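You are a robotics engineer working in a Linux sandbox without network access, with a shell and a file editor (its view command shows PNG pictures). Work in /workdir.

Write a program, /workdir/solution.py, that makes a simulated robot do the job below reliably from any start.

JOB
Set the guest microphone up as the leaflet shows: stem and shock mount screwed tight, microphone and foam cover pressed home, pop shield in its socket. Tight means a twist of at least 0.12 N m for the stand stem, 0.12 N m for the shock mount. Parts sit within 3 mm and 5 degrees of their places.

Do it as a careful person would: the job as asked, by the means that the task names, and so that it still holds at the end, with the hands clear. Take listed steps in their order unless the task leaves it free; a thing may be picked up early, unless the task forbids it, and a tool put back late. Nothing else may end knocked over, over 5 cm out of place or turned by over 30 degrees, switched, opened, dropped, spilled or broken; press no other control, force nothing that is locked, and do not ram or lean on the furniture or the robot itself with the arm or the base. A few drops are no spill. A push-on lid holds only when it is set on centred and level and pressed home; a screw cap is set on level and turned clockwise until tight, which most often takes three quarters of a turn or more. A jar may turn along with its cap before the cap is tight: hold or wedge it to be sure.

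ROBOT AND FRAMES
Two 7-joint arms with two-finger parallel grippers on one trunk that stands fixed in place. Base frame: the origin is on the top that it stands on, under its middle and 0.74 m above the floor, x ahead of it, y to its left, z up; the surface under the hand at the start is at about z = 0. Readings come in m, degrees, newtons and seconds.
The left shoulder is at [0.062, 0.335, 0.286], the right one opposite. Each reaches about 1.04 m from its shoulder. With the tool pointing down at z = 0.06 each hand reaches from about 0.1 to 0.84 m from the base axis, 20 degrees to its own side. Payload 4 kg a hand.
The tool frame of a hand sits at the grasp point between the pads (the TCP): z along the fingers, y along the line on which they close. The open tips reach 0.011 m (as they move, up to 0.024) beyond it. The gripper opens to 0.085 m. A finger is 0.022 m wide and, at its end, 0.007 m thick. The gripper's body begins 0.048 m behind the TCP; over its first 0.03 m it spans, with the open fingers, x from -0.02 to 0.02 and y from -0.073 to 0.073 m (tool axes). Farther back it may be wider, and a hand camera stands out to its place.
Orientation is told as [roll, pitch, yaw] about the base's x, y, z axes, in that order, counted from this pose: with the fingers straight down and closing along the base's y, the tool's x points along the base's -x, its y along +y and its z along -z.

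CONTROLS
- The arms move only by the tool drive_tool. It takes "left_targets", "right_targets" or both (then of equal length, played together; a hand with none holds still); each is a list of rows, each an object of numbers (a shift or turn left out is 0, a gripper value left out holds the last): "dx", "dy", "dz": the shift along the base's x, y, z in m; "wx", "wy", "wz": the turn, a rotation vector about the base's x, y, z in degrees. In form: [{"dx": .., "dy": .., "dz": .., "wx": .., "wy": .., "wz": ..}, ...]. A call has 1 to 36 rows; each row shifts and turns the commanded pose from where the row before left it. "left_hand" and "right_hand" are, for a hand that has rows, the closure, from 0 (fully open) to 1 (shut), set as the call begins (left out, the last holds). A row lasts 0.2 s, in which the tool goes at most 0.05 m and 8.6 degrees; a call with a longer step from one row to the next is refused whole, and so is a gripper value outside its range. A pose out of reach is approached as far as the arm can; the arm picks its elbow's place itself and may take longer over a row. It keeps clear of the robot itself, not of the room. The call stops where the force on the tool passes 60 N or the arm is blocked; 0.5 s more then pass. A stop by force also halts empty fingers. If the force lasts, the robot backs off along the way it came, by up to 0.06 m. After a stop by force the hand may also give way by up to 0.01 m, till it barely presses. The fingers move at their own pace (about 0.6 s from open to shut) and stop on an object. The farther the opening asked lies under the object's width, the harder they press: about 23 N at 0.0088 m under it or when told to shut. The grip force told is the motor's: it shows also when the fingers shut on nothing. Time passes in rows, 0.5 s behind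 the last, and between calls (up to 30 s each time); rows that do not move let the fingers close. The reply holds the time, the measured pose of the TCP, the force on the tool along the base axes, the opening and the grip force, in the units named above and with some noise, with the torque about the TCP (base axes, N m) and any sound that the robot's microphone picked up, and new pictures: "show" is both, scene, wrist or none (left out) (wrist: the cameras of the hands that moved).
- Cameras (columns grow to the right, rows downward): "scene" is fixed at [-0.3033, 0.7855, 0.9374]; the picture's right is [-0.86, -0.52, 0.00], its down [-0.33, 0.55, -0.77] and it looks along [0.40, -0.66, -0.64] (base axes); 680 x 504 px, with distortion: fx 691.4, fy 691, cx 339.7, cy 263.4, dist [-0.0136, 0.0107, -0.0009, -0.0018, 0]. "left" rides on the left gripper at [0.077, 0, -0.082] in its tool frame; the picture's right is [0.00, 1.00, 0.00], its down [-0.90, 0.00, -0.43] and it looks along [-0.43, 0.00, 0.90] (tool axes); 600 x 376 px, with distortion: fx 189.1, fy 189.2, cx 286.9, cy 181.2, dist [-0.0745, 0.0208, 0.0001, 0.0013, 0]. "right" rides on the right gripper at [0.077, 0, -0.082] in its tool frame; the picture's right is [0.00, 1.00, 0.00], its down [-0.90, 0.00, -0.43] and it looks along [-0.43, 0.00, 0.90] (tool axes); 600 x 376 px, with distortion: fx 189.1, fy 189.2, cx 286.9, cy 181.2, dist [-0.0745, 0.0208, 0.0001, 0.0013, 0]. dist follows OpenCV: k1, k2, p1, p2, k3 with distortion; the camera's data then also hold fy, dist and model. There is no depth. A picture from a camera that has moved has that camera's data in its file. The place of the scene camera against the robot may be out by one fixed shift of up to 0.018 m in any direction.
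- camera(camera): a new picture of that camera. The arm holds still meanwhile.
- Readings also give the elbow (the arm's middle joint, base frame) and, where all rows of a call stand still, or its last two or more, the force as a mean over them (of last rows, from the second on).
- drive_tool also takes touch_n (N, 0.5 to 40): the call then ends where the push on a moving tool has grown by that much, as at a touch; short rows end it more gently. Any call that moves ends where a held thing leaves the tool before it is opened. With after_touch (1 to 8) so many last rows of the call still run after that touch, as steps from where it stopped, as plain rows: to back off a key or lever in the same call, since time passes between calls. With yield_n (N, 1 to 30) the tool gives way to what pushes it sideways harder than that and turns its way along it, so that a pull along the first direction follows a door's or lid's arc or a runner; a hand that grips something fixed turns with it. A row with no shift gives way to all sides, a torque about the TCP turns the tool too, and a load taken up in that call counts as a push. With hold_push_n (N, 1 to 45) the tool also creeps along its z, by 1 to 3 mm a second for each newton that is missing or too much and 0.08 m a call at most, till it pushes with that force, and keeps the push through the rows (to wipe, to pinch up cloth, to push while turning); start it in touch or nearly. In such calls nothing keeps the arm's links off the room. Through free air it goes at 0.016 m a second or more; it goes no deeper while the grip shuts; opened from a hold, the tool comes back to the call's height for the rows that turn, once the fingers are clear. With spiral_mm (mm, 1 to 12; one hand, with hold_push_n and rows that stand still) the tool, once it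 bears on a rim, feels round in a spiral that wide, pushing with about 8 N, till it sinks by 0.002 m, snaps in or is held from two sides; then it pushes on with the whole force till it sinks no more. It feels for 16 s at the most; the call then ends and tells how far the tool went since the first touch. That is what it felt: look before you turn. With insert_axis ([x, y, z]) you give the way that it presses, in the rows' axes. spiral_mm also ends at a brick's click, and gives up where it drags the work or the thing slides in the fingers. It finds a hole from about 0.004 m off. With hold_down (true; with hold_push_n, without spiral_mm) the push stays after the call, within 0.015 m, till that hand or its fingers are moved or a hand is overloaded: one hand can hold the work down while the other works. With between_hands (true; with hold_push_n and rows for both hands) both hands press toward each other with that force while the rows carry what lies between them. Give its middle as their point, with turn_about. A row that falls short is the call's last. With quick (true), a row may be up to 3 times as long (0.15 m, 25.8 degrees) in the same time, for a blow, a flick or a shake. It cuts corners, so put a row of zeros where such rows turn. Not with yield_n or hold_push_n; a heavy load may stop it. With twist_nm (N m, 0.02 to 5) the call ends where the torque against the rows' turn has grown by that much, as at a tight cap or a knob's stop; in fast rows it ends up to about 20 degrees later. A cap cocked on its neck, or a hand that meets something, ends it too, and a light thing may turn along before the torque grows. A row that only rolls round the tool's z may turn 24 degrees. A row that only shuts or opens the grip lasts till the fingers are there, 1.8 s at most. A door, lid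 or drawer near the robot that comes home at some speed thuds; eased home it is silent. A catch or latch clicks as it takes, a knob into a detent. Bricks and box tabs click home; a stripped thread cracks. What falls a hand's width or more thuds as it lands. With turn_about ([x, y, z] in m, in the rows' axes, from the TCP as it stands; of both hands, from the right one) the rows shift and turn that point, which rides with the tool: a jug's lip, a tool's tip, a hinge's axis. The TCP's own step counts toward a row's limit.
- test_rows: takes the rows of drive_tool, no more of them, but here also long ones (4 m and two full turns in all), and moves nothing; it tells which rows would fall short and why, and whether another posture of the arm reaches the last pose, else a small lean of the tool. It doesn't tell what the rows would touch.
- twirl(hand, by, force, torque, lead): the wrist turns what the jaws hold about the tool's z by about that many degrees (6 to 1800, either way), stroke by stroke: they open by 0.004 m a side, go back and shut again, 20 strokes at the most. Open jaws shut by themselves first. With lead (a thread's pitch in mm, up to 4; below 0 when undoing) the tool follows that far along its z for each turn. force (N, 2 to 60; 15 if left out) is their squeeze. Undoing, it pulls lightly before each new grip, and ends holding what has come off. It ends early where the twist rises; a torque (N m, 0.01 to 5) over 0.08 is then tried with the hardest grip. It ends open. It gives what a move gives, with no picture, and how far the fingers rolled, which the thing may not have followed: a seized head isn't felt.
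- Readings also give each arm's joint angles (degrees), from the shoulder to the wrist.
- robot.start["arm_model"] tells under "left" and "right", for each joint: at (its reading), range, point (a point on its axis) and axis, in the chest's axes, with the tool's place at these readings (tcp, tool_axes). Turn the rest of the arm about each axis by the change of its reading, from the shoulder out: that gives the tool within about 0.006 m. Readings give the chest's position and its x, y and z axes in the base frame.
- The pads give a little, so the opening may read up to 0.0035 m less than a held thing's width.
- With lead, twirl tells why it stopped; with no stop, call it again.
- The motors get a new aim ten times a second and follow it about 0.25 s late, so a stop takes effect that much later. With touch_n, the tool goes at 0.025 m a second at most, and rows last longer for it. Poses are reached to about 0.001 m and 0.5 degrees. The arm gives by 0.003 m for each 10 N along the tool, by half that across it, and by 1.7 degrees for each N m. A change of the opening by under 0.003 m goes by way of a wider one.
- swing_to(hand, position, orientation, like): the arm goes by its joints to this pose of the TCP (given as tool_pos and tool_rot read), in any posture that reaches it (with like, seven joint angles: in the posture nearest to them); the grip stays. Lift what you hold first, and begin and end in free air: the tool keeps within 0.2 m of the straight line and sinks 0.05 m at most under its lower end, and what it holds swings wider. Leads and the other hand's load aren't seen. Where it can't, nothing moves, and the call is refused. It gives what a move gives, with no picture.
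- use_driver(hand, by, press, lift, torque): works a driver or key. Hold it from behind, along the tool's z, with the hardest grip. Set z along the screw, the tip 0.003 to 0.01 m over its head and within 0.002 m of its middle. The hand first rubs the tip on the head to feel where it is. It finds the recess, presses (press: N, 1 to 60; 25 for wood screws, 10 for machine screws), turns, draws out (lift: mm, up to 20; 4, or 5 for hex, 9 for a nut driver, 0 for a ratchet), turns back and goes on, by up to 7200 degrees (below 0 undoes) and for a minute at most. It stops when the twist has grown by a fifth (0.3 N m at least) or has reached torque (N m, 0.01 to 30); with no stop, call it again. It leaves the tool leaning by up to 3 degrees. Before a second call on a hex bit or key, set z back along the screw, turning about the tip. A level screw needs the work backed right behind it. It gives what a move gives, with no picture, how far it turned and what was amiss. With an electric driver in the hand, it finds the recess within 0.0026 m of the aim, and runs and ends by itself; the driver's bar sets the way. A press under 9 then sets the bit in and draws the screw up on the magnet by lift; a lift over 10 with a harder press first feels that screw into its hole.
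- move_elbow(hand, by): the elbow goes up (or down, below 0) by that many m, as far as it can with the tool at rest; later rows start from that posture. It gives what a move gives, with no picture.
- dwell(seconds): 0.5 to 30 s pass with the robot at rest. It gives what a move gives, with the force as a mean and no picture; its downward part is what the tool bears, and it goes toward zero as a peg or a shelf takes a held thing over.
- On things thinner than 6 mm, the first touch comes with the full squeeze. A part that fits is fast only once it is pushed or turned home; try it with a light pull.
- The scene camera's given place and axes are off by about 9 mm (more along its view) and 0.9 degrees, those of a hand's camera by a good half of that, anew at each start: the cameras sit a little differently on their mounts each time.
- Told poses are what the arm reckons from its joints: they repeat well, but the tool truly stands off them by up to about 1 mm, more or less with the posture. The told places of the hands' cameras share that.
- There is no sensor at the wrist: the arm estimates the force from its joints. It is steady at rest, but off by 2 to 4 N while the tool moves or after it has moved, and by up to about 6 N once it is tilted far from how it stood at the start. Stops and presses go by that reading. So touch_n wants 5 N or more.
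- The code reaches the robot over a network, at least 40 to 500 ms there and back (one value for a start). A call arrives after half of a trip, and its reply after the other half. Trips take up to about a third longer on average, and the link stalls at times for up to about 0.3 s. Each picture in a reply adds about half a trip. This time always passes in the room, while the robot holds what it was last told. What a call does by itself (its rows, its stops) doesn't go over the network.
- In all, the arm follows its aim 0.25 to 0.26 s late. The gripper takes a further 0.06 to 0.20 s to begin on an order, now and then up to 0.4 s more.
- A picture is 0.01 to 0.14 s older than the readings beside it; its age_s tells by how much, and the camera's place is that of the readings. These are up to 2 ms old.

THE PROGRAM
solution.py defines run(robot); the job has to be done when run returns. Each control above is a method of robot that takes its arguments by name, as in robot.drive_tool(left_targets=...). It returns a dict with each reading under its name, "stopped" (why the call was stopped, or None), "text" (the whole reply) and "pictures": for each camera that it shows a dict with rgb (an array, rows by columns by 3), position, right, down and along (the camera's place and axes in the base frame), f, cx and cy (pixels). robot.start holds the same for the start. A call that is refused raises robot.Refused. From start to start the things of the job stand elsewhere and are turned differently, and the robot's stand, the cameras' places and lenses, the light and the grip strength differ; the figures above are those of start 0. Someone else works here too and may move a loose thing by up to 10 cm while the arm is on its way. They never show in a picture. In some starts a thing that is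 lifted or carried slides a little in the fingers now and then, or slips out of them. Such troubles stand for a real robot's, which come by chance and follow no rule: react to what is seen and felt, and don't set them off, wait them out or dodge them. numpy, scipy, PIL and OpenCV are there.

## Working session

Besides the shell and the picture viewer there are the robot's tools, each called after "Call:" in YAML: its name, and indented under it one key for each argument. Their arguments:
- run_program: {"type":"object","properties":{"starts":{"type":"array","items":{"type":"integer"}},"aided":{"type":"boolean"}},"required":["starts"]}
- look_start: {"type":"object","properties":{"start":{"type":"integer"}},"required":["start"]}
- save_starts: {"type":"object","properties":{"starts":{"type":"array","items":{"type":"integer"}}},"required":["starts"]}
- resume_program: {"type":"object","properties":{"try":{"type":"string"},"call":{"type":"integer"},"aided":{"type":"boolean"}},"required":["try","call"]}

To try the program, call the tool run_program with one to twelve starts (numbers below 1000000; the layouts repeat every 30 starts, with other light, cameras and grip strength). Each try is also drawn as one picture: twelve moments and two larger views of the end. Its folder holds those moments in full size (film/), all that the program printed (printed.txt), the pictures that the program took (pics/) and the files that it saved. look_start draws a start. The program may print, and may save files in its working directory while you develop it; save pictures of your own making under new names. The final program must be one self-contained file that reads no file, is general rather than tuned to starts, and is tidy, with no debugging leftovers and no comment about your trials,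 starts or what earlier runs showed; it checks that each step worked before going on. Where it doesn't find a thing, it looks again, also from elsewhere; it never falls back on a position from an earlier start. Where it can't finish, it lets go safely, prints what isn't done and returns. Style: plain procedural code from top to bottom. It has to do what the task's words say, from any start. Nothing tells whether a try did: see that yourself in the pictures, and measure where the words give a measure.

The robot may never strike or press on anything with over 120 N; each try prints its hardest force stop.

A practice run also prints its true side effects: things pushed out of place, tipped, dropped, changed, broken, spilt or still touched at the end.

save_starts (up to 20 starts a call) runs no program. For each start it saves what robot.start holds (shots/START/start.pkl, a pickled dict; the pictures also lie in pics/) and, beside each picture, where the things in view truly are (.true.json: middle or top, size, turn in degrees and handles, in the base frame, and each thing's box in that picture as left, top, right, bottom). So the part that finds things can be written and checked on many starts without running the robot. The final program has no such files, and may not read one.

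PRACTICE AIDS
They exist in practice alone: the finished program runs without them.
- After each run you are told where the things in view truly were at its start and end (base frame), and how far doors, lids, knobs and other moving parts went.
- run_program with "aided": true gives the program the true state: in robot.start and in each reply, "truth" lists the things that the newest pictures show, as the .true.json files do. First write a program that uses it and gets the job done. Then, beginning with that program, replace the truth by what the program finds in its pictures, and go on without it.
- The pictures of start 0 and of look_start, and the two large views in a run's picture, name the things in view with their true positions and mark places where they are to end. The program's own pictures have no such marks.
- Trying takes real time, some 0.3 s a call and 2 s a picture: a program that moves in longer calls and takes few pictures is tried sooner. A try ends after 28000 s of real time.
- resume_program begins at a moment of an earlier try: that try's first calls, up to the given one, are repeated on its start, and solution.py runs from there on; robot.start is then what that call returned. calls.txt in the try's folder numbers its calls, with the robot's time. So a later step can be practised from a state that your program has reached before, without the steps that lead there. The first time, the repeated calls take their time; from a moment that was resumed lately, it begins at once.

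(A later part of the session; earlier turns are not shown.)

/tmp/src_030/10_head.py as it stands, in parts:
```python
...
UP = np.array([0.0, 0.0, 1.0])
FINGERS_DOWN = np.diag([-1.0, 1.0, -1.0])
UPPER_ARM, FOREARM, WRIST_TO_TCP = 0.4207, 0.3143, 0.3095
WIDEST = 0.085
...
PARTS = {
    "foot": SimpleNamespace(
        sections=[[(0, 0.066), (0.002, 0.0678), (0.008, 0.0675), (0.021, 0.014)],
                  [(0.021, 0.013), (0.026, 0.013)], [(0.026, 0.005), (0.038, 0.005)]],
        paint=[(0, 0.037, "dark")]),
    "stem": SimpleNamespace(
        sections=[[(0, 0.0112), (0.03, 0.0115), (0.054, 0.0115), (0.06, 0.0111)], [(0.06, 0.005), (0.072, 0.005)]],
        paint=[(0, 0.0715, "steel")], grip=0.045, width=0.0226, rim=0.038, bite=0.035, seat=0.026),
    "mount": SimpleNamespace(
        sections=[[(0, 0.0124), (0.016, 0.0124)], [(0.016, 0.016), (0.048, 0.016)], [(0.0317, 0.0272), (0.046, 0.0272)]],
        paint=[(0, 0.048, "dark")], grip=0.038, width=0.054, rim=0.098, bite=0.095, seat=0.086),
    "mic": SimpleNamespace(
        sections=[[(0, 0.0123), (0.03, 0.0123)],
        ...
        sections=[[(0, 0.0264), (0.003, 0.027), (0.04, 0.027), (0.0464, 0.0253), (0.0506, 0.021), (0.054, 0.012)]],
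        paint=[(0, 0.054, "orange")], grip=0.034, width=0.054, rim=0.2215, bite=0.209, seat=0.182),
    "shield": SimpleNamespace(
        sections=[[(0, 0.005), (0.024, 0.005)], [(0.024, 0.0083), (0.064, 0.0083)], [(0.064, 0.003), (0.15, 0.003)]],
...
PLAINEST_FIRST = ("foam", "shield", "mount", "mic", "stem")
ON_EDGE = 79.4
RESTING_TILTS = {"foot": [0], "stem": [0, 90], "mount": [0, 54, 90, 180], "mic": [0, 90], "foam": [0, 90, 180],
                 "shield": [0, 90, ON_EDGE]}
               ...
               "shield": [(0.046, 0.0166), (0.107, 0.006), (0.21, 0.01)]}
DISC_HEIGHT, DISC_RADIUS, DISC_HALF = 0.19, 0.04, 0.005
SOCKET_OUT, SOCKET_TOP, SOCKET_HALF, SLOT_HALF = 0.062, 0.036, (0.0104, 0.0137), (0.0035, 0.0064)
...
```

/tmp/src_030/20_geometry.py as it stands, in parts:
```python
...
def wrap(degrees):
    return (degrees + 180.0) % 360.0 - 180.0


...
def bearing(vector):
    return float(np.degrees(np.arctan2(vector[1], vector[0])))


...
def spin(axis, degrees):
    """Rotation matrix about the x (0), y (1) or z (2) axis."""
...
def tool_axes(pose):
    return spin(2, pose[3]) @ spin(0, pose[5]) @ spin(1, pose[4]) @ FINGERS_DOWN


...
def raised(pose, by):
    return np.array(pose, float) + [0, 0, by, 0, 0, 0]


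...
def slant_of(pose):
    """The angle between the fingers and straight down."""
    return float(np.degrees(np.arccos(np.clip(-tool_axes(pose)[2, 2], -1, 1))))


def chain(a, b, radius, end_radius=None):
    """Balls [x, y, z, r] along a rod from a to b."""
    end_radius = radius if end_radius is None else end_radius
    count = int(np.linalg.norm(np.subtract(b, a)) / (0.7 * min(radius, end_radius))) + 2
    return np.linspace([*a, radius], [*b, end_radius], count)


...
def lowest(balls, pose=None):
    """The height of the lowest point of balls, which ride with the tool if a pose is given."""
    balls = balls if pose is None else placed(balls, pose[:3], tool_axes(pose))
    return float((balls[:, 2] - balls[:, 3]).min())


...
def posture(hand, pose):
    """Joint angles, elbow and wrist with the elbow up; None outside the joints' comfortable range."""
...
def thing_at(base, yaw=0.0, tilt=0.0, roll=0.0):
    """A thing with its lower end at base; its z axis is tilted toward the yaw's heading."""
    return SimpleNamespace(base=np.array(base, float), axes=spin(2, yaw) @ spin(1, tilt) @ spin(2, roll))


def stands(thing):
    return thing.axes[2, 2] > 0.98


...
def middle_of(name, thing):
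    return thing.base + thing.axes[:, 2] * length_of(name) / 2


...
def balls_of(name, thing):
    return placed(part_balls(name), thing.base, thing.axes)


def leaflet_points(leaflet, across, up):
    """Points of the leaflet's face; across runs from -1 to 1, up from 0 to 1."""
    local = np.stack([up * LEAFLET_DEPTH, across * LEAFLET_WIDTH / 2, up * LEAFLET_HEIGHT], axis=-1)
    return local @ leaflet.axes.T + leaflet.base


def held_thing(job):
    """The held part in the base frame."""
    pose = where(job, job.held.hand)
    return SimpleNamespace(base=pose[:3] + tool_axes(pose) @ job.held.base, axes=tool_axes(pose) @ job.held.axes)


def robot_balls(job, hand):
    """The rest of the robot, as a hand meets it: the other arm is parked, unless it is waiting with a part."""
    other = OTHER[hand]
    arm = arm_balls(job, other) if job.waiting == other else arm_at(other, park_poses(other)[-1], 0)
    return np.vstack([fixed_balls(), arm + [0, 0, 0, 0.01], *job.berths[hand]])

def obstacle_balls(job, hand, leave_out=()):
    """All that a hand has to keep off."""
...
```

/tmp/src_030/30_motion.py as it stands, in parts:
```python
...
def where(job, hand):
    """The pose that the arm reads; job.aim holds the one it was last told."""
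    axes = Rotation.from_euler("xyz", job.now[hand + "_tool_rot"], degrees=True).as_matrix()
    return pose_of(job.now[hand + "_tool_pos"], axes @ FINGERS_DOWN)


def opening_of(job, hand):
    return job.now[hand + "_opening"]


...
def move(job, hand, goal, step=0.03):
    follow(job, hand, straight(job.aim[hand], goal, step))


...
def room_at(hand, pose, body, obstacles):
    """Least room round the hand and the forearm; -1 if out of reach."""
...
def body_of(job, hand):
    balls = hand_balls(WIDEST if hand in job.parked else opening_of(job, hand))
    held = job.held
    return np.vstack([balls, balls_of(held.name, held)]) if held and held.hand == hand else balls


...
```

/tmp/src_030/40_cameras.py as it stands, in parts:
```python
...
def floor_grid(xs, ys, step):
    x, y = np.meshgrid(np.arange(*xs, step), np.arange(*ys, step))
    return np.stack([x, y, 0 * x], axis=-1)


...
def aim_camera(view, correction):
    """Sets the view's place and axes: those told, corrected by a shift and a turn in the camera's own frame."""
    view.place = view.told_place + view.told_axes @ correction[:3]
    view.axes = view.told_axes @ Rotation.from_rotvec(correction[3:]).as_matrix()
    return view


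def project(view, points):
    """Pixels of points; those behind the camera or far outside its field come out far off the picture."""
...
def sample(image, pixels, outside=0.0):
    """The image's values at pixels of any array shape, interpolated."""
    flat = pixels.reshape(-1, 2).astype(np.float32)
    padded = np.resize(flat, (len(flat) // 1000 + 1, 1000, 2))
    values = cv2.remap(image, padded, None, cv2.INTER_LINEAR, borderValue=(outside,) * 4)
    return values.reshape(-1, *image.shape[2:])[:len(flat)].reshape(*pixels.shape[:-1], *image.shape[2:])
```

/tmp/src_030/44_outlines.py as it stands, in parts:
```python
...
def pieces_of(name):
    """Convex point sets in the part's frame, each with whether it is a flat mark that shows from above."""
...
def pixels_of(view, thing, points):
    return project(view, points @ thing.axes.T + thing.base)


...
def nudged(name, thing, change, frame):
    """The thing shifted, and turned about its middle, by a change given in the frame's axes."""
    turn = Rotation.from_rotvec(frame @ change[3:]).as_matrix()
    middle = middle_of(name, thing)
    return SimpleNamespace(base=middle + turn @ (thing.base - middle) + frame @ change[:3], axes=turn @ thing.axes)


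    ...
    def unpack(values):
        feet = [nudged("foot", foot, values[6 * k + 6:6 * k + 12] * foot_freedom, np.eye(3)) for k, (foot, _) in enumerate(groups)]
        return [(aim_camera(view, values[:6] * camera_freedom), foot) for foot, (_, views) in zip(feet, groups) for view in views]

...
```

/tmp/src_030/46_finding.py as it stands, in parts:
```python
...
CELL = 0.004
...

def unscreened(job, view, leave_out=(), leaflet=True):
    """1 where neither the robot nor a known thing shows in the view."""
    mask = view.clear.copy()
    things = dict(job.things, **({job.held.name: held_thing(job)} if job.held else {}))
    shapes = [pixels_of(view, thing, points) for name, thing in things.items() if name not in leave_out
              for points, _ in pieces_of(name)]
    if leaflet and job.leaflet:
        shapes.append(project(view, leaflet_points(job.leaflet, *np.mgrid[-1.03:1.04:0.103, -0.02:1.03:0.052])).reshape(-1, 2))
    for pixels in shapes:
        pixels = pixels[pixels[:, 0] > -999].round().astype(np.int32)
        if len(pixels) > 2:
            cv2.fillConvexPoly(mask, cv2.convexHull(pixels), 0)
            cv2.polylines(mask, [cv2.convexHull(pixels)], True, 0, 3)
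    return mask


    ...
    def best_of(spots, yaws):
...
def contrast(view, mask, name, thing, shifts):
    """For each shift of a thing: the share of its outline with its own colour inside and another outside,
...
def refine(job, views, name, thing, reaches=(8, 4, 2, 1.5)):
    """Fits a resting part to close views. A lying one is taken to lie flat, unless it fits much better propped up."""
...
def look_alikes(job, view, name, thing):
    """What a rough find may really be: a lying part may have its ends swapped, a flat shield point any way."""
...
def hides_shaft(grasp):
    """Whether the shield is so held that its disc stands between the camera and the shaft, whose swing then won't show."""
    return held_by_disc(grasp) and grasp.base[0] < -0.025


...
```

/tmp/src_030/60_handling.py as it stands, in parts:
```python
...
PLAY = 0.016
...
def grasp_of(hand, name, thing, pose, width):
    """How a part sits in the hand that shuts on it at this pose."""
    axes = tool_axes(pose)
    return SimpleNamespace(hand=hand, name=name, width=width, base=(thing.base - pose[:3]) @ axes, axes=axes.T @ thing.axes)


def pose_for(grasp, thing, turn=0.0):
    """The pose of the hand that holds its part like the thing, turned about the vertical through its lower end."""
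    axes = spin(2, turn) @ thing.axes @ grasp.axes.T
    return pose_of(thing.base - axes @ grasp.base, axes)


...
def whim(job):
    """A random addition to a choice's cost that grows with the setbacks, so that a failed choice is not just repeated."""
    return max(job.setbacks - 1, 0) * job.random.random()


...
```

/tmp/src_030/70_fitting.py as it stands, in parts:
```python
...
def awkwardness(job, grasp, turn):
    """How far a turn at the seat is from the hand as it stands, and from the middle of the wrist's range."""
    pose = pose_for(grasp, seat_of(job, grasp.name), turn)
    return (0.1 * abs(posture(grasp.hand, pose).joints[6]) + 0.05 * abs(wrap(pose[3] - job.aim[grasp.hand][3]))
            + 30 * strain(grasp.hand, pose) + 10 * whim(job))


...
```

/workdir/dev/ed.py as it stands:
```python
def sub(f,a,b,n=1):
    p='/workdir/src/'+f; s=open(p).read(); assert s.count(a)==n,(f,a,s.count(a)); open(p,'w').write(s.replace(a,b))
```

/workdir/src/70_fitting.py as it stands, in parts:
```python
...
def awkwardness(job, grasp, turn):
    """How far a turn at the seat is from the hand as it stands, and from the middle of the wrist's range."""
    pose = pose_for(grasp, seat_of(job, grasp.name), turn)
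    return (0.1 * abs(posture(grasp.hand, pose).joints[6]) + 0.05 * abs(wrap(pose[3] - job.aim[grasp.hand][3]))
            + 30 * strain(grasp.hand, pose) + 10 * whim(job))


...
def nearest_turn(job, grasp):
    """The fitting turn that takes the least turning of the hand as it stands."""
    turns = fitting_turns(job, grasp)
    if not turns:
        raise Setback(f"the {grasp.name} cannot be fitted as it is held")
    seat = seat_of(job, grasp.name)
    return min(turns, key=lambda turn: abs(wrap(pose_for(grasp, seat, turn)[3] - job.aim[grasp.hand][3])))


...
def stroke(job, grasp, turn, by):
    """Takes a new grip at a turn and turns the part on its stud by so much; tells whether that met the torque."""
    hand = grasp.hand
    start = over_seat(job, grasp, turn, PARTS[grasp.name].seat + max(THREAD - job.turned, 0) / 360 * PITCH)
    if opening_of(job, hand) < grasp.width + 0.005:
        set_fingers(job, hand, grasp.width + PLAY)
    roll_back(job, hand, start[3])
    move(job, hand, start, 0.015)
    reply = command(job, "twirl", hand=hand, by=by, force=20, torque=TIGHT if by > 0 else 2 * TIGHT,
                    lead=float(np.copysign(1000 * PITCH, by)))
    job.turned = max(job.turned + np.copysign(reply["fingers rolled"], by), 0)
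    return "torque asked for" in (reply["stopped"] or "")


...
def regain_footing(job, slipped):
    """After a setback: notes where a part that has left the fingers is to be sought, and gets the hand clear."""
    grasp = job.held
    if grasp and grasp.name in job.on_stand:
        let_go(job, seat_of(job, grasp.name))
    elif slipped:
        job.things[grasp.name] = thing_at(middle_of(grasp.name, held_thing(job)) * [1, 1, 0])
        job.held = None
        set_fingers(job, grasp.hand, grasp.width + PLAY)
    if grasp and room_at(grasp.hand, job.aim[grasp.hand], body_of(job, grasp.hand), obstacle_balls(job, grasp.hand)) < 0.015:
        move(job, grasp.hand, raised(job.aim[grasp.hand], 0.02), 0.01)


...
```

```bash
cd /workdir; python dev/build.py final; cat dev/build.py; awk 'length>120{print FILENAME":"FNR": "length}' src/*.py | wc -l; awk 'length>120{print FILENAME":"FNR":"$0}' src/*.py | sed 's/^src\///'
```

```text
2272 lines
import sys,glob
parts=[open(f).read().rstrip('\n') for f in sorted(glob.glob('/workdir/src/*.py'))]
out='\n\n\n'.join(parts)+'\n'
if sys.argv[1]!='final':
    out+='\n\n'+open('/workdir/dev/hook.py').read()
    for f in sys.argv[2:]: out+='\n\n'+open('/workdir/dev/'+f).read()
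    out+='\n\nrun=hooked(run)\n'
open('/workdir/solution.py','w').write(out); compile(out,'solution.py','exec'); print(len(out.split('\n')),'lines')
44
10_head.py:39:        sections=[[(0, 0.0124), (0.016, 0.0124)], [(0.016, 0.016), (0.048, 0.016)], [(0.0317, 0.0272), (0.046, 0.0272)]],
10_head.py:44:        paint=[(0, 0.074, "blue"), (0.074, 0.115, "steel")], grip=0.095, width=0.0373, rim=0.134, bite=0.125, seat=0.1065),
10_head.py:50:        paint=[(0.025, 0.064, "dark"), (0.151, 0.23, "dark")], grip=0.21, width=0.01, rim=0.036, bite=0.026, seat=0.012),
30_motion.py:161:    return slant_of(pose) / 45 * max(0, (0.33 - span) / 0.075, (span - 0.68) / 0.08, (0.15 - out) / 0.06, (abs(pan) - 100) / 40)
30_motion.py:197:    """Whether the way through the stations keeps a margin; near its ends a route may be as tight and low as they are."""
40_cameras.py:11:    lens = SimpleNamespace(focal=np.array([picture["f"], picture["fy"]]), middle=np.array([picture["cx"], picture["cy"]]),
40_cameras.py:27:    flat = cv2.undistortPoints(((coarse - view.lens.middle) / view.lens.focal).reshape(-1, 1, 2), np.eye(3), view.lens.dist)
40_cameras.py:73:    screens = screens[(screens[:, 2] > 0.045) & (np.linalg.norm(screens[:, :2] - point[:2], axis=1) > screens[:, 3] + 0.02)]
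40_cameras.py:75:    for yaw, rise, back in itertools.product(range(0, 360, 30), np.arange(above, 0.36, 0.045), (-0.02, 0.025, 0.05, 0.077, 0.12)):
44_outlines.py:77:    offset = offsets[best] + np.clip(0.25 * (before - after) / np.minimum(before - 2 * peak + after, -1e-6), -0.25, 0.25)
44_outlines.py:129:        feet = [nudged("foot", foot, values[6 * k + 6:6 * k + 12] * foot_freedom, np.eye(3)) for k, (foot, _) in enumerate(groups)]
44_outlines.py:130:        return [(aim_camera(view, values[:6] * camera_freedom), foot) for foot, (_, views) in zip(feet, groups) for view in views]
44_outlines.py:134:        found = [find_edges(view, "foot", foot, reach, np.vstack([view.robot, screens])) for view, foot in unpack(values)]
44_outlines.py:141:    errors = np.concatenate([misfit(view, foot, edges)[edges.weight > 0.2] for (view, foot), edges in zip(unpack(values), found)])
46_finding.py:16:        shapes.append(project(view, leaflet_points(job.leaflet, *np.mgrid[-1.03:1.04:0.103, -0.02:1.03:0.052])).reshape(-1, 2))
46_finding.py:75:        score, yaw, spot = best_of(spot + floor_grid((-0.03, 0.03), (-0.03, 0.03), CELL).reshape(-1, 3), yaw + np.arange(-5, 6))
46_finding.py:86:    job.wall = np.vstack([chain(middle - along + z * UP, middle + along + z * UP, 0.1) for z in np.arange(0, 0.8, 0.07)])
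46_finding.py:106:    job.boards = np.vstack([np.column_stack([spots + (z - 0.006) * UP, np.full(len(spots), 0.006)]) for spots, z in tops])
46_finding.py:190:        sights = [(view, mask) for view, mask in zip(views, masks) if sample(mask, project(view, middle + shifts + key)).mean() > 0.3]
46_finding.py:195:                hit, shows = (part.reshape(hits.shape) for part in contrast(view, mask, name, thing, shifts.reshape(-1, 3)))
46_finding.py:200:                best, best_score = SimpleNamespace(base=thing.base + shifts.reshape(-1, 3)[scores.argmax()], axes=thing.axes), scores.max()
46_finding.py:232:    return np.vstack([np.zeros((0, 4))] + [balls_of(name, thing) for name, thing in things.items() if name not in leave_out])
46_finding.py:281:    probes = np.array([[(0, y, -out) for y in (-0.007, 0.007, -0.002, 0, 0.002)] for out in np.linspace(0.045, 0.12, 10)])
46_finding.py:307:    fits = [refine(job, [view], name, variant) for thing, score in found if score > 0.6 * max(score for _, score in found)
46_finding.py:344:    """Whether the shield is so held that its disc stands between the camera and the shaft, whose swing then won't show."""
46_finding.py:360:        return SimpleNamespace(base=view.tool[:3] + frame @ spin(1, angle) @ held.base, axes=frame @ spin(1, angle) @ held.axes)
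60_handling.py:10:    return SimpleNamespace(hand=hand, name=name, width=width, base=(thing.base - pose[:3]) @ axes, axes=axes.T @ thing.axes)
60_handling.py:59:    """A random addition to a choice's cost that grows with the setbacks, so that a failed choice is not just repeated."""
60_handling.py:74:                          + 1000 * min(off_grip, 0.03) - 500 * width + 50 * hides_shaft(grasp) + 60 * failures + 10 * whim(job)
60_handling.py:113:                    options.append((min(room, 0.04) - 0.00005 * abs(wrap(pose[3] - job.aim[grasp.hand][3])), thing, pose))
60_handling.py:150:    return grasp_of(hand, name, thing_at([0, 0, 0]), np.array([0, 0, PARTS[name].grip, twist, lean, 0]), PARTS[name].width)
60_handling.py:162:    for z, x, y, tilt, take in itertools.product((0.24, 0.32, 0.4), (0.28, 0.22, 0.35), (0.05, -0.03, 0.13), (45, 60), takes):
60_handling.py:192:    """Grasps with which the part can be fitted, else righted or brought nearer, else laid down handier; the best first."""
60_handling.py:202:        kind = (detour, grasp.hand, *np.round([*grasp.base, *grasp.axes[:, 2], *grasp.axes[:, 0] * (name == "shield")], 2))
60_handling.py:220:        starts += [(middle_of(name, thing) + 0.004 * way, bearing(thing.axes[:, 2]) + turn, length, min(length + PLAY, WIDEST))
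60_handling.py:245:                cost = lowest(body, start) + 0.0002 * slant_of(start) + off_centre + 0.005 * (whim(job) + (hand != job.busy))
60_handling.py:370:    places = (itertools.islice(resting_places(job, grasp, lying, choosy), 4) for choosy in (True, False) for lying in ways)
70_fitting.py:10:    """The hand's room, the parts on the stand aside, with its own part on the seat; for some turns about the vertical."""
70_fitting.py:33:    return turns if slim else sorted(turns, key=lambda turn: awkwardness(job, grasp, turn) - 1000 * min(rooms[turn], 0.04))
70_fitting.py:43:    sweeps = {turn: next((sweep for sweep in range(0, 170, 10) if rooms[(turn - sweep) % 360] < 0.016), 170) - 10 for turn in rooms}
70_fitting.py:44:    turns = sorted((turn for turn in sweeps if sweeps[turn] >= 40), key=lambda turn: awkwardness(job, grasp, turn) - sweeps[turn])
70_fitting.py:135:    """Lowers the held part lightly where the way in is likeliest, given the tries that met the rim, until it goes in."""
70_fitting.py:249:    fits = [fit_outline([view], name, SimpleNamespace(base=seat.base + rise * UP, axes=seat.axes), freedom, np.zeros((0, 4)))
70_fitting.py:286:    if grasp and room_at(grasp.hand, job.aim[grasp.hand], body_of(job, grasp.hand), obstacle_balls(job, grasp.hand)) < 0.015:
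```

```bash
cd /workdir/dev; ./par.sh fake.py 0 5 6 9 26 23 > /tmp/before.txt; cat > /tmp/e5.py <<'E'
import sys; sys.path.insert(0,'/workdir/dev')
from ed import sub
H,M,C,O,F,N,T='10_head.py','30_motion.py','40_cameras.py','44_outlines.py','46_finding.py','60_handling.py','70_fitting.py'
sub(H,'''[(0.016, 0.016), (0.048, 0.016)], [(0.0317''','''[(0.016, 0.016), (0.048, 0.016)],
                  [(0.0317''')
sub(H,'''paint=[(0, 0.0715, "steel")], grip''','''paint=[(0, 0.0715, "steel")],
        grip''')
sub(H,'''paint=[(0, 0.048, "dark")], grip''','''paint=[(0, 0.048, "dark")],
        grip''')
sub(H,'''(0.074, 0.115, "steel")], grip''','''(0.074, 0.115, "steel")],
        grip''')
sub(H,'''paint=[(0, 0.054, "orange")], grip''','''paint=[(0, 0.054, "orange")],
        grip''')
sub(H,'''(0.151, 0.23, "dark")], grip''','''(0.151, 0.23, "dark")],
        grip''')
sub(H,'''ON_EDGE = 79.4
''','''
# The tilts at which a part can come to rest (the shield also on the edge of its disc), the lines that show
# round it as (height, radius), and where it can be gripped when it lies, as (height, width).
ON_EDGE = 79.4
''')
sub(H,'''DISC_HEIGHT, DISC_RADIUS, DISC_HALF''','''
# The shield's disc, the foot's socket with its slot, the wooden boards and the leaning leaflet.
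DISC_HEIGHT, DISC_RADIUS, DISC_HALF''')
sub(M,'''    return slant_of(pose) / 45 * max(0, (0.33 - span) / 0.075, (span - 0.68) / 0.08, (0.15 - out) / 0.06, (abs(pan) - 100) / 40)
''','''    tightness = max(0, (0.33 - span) / 0.075, (span - 0.68) / 0.08, (0.15 - out) / 0.06, (abs(pan) - 100) / 40)
    return slant_of(pose) / 45 * tightness
''')
sub(M,'''keeps a margin; near its ends a route may be as tight and low as they are.''','''keeps a margin; near its ends it may be as tight and low as they are.''')
sub(C,'''    lens = SimpleNamespace(focal=np.array([picture["f"], picture["fy"]]), middle=np.array([picture["cx"], picture["cy"]]),
                           dist=np.array(picture["dist"], float))
''','''    lens = SimpleNamespace(focal=np.array([picture["f"], picture["fy"]]), dist=np.array(picture["dist"], float),
                           middle=np.array([picture["cx"], picture["cy"]]))
''')
sub(C,'''    flat = cv2.undistortPoints(((coarse - view.lens.middle) / view.lens.focal).reshape(-1, 1, 2), np.eye(3), view.lens.dist)
''','''    bent = (coarse - view.lens.middle) / view.lens.focal
    flat = cv2.undistortPoints(bent.reshape(-1, 1, 2), np.eye(3), view.lens.dist)
''')
sub(C,'''    screens = screens[(screens[:, 2] > 0.045) & (np.linalg.norm(screens[:, :2] - point[:2], axis=1) > screens[:, 3] + 0.02)]
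''','''    apart = np.linalg.norm(screens[:, :2] - point[:2], axis=1) - screens[:, 3]
    screens = screens[(screens[:, 2] > 0.045) & (apart > 0.02)]
''')
sub(C,'''np.arange(above, 0.36, 0.045), (-0.02, 0.025''','''np.arange(above, 0.36, 0.045),
                                             (-0.02, 0.025''')
sub(O,'''    offset = offsets[best] + np.clip(0.25 * (before - after) / np.minimum(before - 2 * peak + after, -1e-6), -0.25, 0.25)
''','''    curvature = np.minimum(before - 2 * peak + after, -1e-6)
    offset = offsets[best] + np.clip(0.25 * (before - after) / curvature, -0.25, 0.25)
''')
sub(O,'''        feet = [nudged("foot", foot, values[6 * k + 6:6 * k + 12] * foot_freedom, np.eye(3)) for k, (foot, _) in enumerate(groups)]
        return [(aim_camera(view, values[:6] * camera_freedom), foot) for foot, (_, views) in zip(feet, groups) for view in views]
''','''        correction, *changes = values.reshape(-1, 6)
        feet = [nudged("foot", foot, change * foot_freedom, np.eye(3)) for change, (foot, _) in zip(changes, groups)]
        return [(aim_camera(view, correction * camera_freedom), foot)
                for foot, (_, views) in zip(feet, groups) for view in views]
''')
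sub(O,'''np.vstack([view.robot, screens])) for view, foot in unpack(values)]''','''np.vstack([view.robot, screens]))
                 for view, foot in unpack(values)]''')
sub(O,'''[edges.weight > 0.2] for (view, foot), edges in zip(unpack(values), found)])''','''[edges.weight > 0.2]
                             for (view, foot), edges in zip(unpack(values), found)])''')
sub(F,'''        shapes.append(project(view, leaflet_points(job.leaflet, *np.mgrid[-1.03:1.04:0.103, -0.02:1.03:0.052])).reshape(-1, 2))
''','''        face = leaflet_points(job.leaflet, *np.mgrid[-1.03:1.04:0.103, -0.02:1.03:0.052])
        shapes.append(project(view, face).reshape(-1, 2))
''')
sub(F,'''        score, yaw, spot = best_of(spot + floor_grid((-0.03, 0.03), (-0.03, 0.03), CELL).reshape(-1, 3), yaw + np.arange(-5, 6))
''','''        nearby = spot + floor_grid((-0.03, 0.03), (-0.03, 0.03), CELL).reshape(-1, 3)
        score, yaw, spot = best_of(nearby, yaw + np.arange(-5, 6))
''')
sub(F,'''    job.wall = np.vstack([chain(middle - along + z * UP, middle + along + z * UP, 0.1) for z in np.arange(0, 0.8, 0.07)])
''','''    job.wall = np.vstack([chain(middle - along, middle + along, 0.1) + [0, 0, z, 0] for z in np.arange(0, 0.8, 0.07)])
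''')
sub(F,'''    job.boards = np.vstack([np.column_stack([spots + (z - 0.006) * UP, np.full(len(spots), 0.006)]) for spots, z in tops])
''','''    centres = np.vstack([spots + (z - 0.006) * UP for spots, z in tops])
    job.boards = np.column_stack([centres, np.full(len(centres), 0.006)])
''')
sub(F,'''        sights = [(view, mask) for view, mask in zip(views, masks) if sample(mask, project(view, middle + shifts + key)).mean() > 0.3]
        for option in options:
            thing = SimpleNamespace(base=option.base + middle, axes=option.axes)
            hits, seen = np.zeros((2, *shifts.shape[:2]))
            for view, mask in sights:
                hit, shows = (part.reshape(hits.shape) for part in contrast(view, mask, name, thing, shifts.reshape(-1, 3)))
''','''        sights = [(view, mask) for view, mask in zip(views, masks)
                  if sample(mask, project(view, middle + shifts + key)).mean() > 0.3]
        shifts, shape = shifts.reshape(-1, 3), shifts.shape[:2]
        for option in options:
            thing = shifted(option, middle)
            hits, seen = np.zeros((2, *shape))
            for view, mask in sights:
                hit, shows = (part.reshape(shape) for part in contrast(view, mask, name, thing, shifts))
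''')
sub(F,'''best, best_score = SimpleNamespace(base=thing.base + shifts.reshape(-1, 3)[scores.argmax()], axes=thing.axes), scores.max()''','''best, best_score = shifted(thing, shifts[scores.argmax()]), scores.max()''')
sub('20_geometry.py','''def stands(thing):''','''def shifted(thing, by):
    return SimpleNamespace(base=thing.base + by, axes=thing.axes)


def stands(thing):''')
sub('20_geometry.py','''    """The held part in the base frame."""
    pose = where(job, job.held.hand)
    return SimpleNamespace(base=pose[:3] + tool_axes(pose) @ job.held.base, axes=tool_axes(pose) @ job.held.axes)
''','''    """The held part in the base frame."""
    pose = where(job, job.held.hand)
    return SimpleNamespace(base=pose[:3] + tool_axes(pose) @ job.held.base, axes=tool_axes(pose) @ job.held.axes)


def known_things(job, leave_out):
    """The things whose place is known, the held one included, as (name, thing) pairs."""
    things = dict(job.things, **({job.held.name: held_thing(job)} if job.held else {}))
    return [(name, thing) for name, thing in things.items() if name not in leave_out]
''')
sub(F,'''    things = dict(job.things, **({job.held.name: held_thing(job)} if job.held else {}))
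    return np.vstack([np.zeros((0, 4))] + [balls_of(name, thing) for name, thing in things.items() if name not in leave_out])
''','''    """The known things as balls, which may hide others."""
    return np.vstack([NO_BALLS] + [balls_of(name, thing) for name, thing in known_things(job, leave_out)])
''')
sub(F,'''    things = dict(job.things, **({job.held.name: held_thing(job)} if job.held else {}))
    shapes = [pixels_of(view, thing, points) for name, thing in things.items() if name not in leave_out
              for points, _ in pieces_of(name)]
    if leaflet and job.leaflet:
''','''    shapes = [pixels_of(view, thing, points)
              for name, thing in known_things(job, leave_out) for points, _ in pieces_of(name)]
    if job.leaflet:
''')
sub(F,'def unscreened(job, view, leave_out=(), leaflet=True):','def unscreened(job, view, leave_out=()):')
sub(H,'''FINGERS_DOWN = np.diag''','''NO_BALLS = np.zeros((0, 4))
FINGERS_DOWN = np.diag''')
sub(F,'''(-0.007, 0.007, -0.002, 0, 0.002)] for out in''','''(-0.007, 0.007, -0.002, 0, 0.002)]
                       for out in''')
sub(F,'''    fits = [refine(job, [view], name, variant) for thing, score in found if score > 0.6 * max(score for _, score in found)
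            for variant in look_alikes(job, view, name, thing)]
''','''    likely = [thing for thing, score in found if score > 0.6 * max(score for _, score in found)]
    fits = [refine(job, [view], name, variant) for thing in likely for variant in look_alikes(job, view, name, thing)]
''')
sub(F,'''"""Whether the shield is so held that its disc stands between the camera and the shaft, whose swing then won't show."""''','''"""Whether the held shield's disc stands between the camera and the shaft, whose swing then does not show."""''')
sub(F,'''        return SimpleNamespace(base=view.tool[:3] + frame @ spin(1, angle) @ held.base, axes=frame @ spin(1, angle) @ held.axes)
''','''        turn = frame @ spin(1, angle)
        return SimpleNamespace(base=view.tool[:3] + turn @ held.base, axes=turn @ held.axes)
''')
sub(N,'''width=width, base=(thing.base - pose[:3]) @ axes,''','''width=width,
                           base=(thing.base - pose[:3]) @ axes,''')
sub(N,'''"""A random addition to a choice's cost that grows with the setbacks, so that a failed choice is not just repeated."""''','''"""A random addition to a choice's cost; it grows with the setbacks, so that a failed choice is not repeated."""''')
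sub(N,'''                          + 1000 * min(off_grip, 0.03) - 500 * width + 50 * hides_shaft(grasp) + 60 * failures + 10 * whim(job)
                          + 0.02 * abs(wrap(pose[3] - job.aim[hand][3])) + 0.02 * abs(posture(hand, pose).joints[6]))
''','''                          + 1000 * min(off_grip, 0.03) - 500 * width + 50 * hides_shaft(grasp)
                          + 60 * failures + 10 * whim(job)
                          + 0.02 * abs(turning(job, hand, pose)) + 0.02 * abs(posture(hand, pose).joints[6]))
''')
sub(M,'''def opening_of(job, hand):''','''def turning(job, hand, pose):
    """By how much the hand has to turn about the vertical to get to a pose."""
    return wrap(pose[3] - job.aim[hand][3])


def opening_of(job, hand):''')
sub(N,'''0.00005 * abs(wrap(pose[3] - job.aim[grasp.hand][3])), thing''','''0.00005 * abs(turning(job, grasp.hand, pose)), thing''')
sub(T,'''0.05 * abs(wrap(pose[3] - job.aim[grasp.hand][3]))''','''0.05 * abs(turning(job, grasp.hand, pose))''')
sub(T,'''abs(wrap(pose_for(grasp, seat, turn)[3] - job.aim[grasp.hand][3])))''','''abs(turning(job, grasp.hand, pose_for(grasp, seat, turn))))''')
sub(N,'''    return grasp_of(hand, name, thing_at([0, 0, 0]), np.array([0, 0, PARTS[name].grip, twist, lean, 0]), PARTS[name].width)
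''','''    part = PARTS[name]
    return grasp_of(hand, name, thing_at([0, 0, 0]), np.array([0, 0, part.grip, twist, lean, 0]), part.width)
''')
sub(N,'''    for z, x, y, tilt, take in itertools.product((0.24, 0.32, 0.4), (0.28, 0.22, 0.35), (0.05, -0.03, 0.13), (45, 60), takes):
''','''    spots = itertools.product((0.24, 0.32, 0.4), (0.28, 0.22, 0.35), (0.05, -0.03, 0.13))
    for (z, x, y), tilt, take in itertools.product(spots, (45, 60), takes):
''')
sub(N,'''"""Grasps with which the part can be fitted, else righted or brought nearer, else laid down handier; the best first."""''','''"""Grasps with which the part can be fitted, else righted or brought nearer, else laid down handier; best first."""''')
sub(N,'''        kind = (detour, grasp.hand, *np.round([*grasp.base, *grasp.axes[:, 2], *grasp.axes[:, 0] * (name == "shield")], 2))
''','''        sitting = np.round([*grasp.base, *grasp.axes[:, 2], *grasp.axes[:, 0] * (name == "shield")], 2)
        kind = (detour, grasp.hand, *sitting)
''')
sub(N,'''        starts += [(middle_of(name, thing) + 0.004 * way, bearing(thing.axes[:, 2]) + turn, length, min(length + PLAY, WIDEST))
                   for turn in (90, 270)]
''','''        astride, along = middle_of(name, thing) + 0.004 * way, bearing(thing.axes[:, 2])
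        starts += [(astride, along + turn, length, min(length + PLAY, WIDEST)) for turn in (90, 270)]
''')
sub(N,'''                cost = lowest(body, start) + 0.0002 * slant_of(start) + off_centre + 0.005 * (whim(job) + (hand != job.busy))
                options.append((cost - min(rooms[-1], 0.05) - 2 * min(room, 0.01), hand, opening, start, end))
''','''                cost = (lowest(body, start) + 0.0002 * slant_of(start) + off_centre + 0.005 * (hand != job.busy)
                        + 0.005 * whim(job) - min(rooms[-1], 0.05) - 2 * min(room, 0.01))
                options.append((cost, hand, opening, start, end))
''')
sub(N,'''lying, choosy), 4) for choosy in''','''lying, choosy), 4)
              for choosy in''')
sub(T,'''"""The hand's room, the parts on the stand aside, with its own part on the seat; for some turns about the vertical."""''','''"""The hand's room with its part on the seat, for some turns about the vertical; fitted parts do not count."""''')
sub(T,'''    return turns if slim else sorted(turns, key=lambda turn: awkwardness(job, grasp, turn) - 1000 * min(rooms[turn], 0.04))
''','''    if slim:
        return turns
    return sorted(turns, key=lambda turn: awkwardness(job, grasp, turn) - 1000 * min(rooms[turn], 0.04))
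''')
sub(T,'''    sweeps = {turn: next((sweep for sweep in range(0, 170, 10) if rooms[(turn - sweep) % 360] < 0.016), 170) - 10 for turn in rooms}
    turns = sorted((turn for turn in sweeps if sweeps[turn] >= 40), key=lambda turn: awkwardness(job, grasp, turn) - sweeps[turn])
    return [(turn, sweeps[turn]) for turn in turns]
''','''    ways = [(turn, next((sweep for sweep in range(0, 170, 10) if rooms[(turn - sweep) % 360] < 0.016), 170) - 10)
            for turn in rooms]
    return sorted((way for way in ways if way[1] >= 40), key=lambda way: awkwardness(job, grasp, way[0]) - way[1])
''')
sub(T,'''"""Lowers the held part lightly where the way in is likeliest, given the tries that met the rim, until it goes in."""''','''"""Lowers the held part lightly where the way in is likeliest, given where it met the rim, until it goes in."""''')
sub(T,'''SimpleNamespace(base=seat.base + rise * UP, axes=seat.axes), freedom''','''shifted(seat, rise * UP), freedom''')
sub(T,'''    if grasp and room_at(grasp.hand, job.aim[grasp.hand], body_of(job, grasp.hand), obstacle_balls(job, grasp.hand)) < 0.015:
        move(job, grasp.hand, raised(job.aim[grasp.hand], 0.02), 0.01)
''','''    hand = grasp.hand
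    if room_at(hand, job.aim[hand], body_of(job, hand), obstacle_balls(job, hand)) < 0.015:
        move(job, hand, raised(job.aim[hand], 0.02), 0.01)
''')
sub(T,'''    grasp = job.held
    if grasp and grasp.name in job.on_stand:
''','''    grasp = job.held
    if grasp is None:
        return
    if grasp.name in job.on_stand:
''')
import glob
for f in glob.glob('/workdir/src/[2-9]*.py'):
    s=open(f).read(); open(f,'w').write(s.replace('np.zeros((0, 4))','NO_BALLS'))
E
python /tmp/e5.py; cd ..; grep -n 'leaflet=False' src/*.py; python dev/build.py final; python dev/lint.py; awk 'length>120{print FILENAME":"FNR":"$0}' src/*.py; cd dev; ./par.sh fake.py 0 5 6 9 26 23 > /tmp/after.txt; diff <(sed 's/cpu[0-9]*//' /tmp/before.txt) <(sed 's/cpu[0-9]*//' /tmp/after.txt) && echo same; N=3 python r6.py shield 029_start35 030_start58; N=3 python r6.py stem 030_start56
```

```text
2326 lines
unused local leave_out in known_things
unused local leave_out in obstacle_balls
unused local hand in poses_between
unused local z in genexpr
unused local levels in pieces_of
unused local rim in pieces_of
unused local step in genexpr
unused local across in find_edges
unused local along in find_edges
unused local screens in fit_outline
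unused local trial in residuals
unused local screens in fit_camera
unused local correction in unpack
unused local inner in best_of
unused local outer in best_of
unused local middle in map_wall
unused local along in map_wall
unused local level in stances
unused local outer in contrast
unused local masks in guesses
unused local allowed in guesses
unused local reaches in refine
unused local screens in refine
unused local probes in slot_heading
unused local tilt in turned_to_shaft
unused local out in turned_to_shaft
unused local others in recognise
unused local tones in fit_held
unused local best_slide in fit_held
unused local name in neighbours_of
unused local height in is_handy
unused local grasp in level_rolls
unused local job in meetings
unused local behind in shove_starts
unused local astride in shove_starts
unused local along in shove_starts
unused local seat in rooms_at_seat
unused local obstacles in rooms_at_seat
unused local margin in fitting_turns
unused local seat in fitting_turns
unused local below in fitting_turns
unused local freedom in seen_height
unused globals ['run']
long lines 0
same
029_start35 787:1(0.94) 790:1(0.87)
030_start58 323:2(0.82) 326:1(0.75)
030_start56 83:1(0.60) 104:1(0.45)
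```

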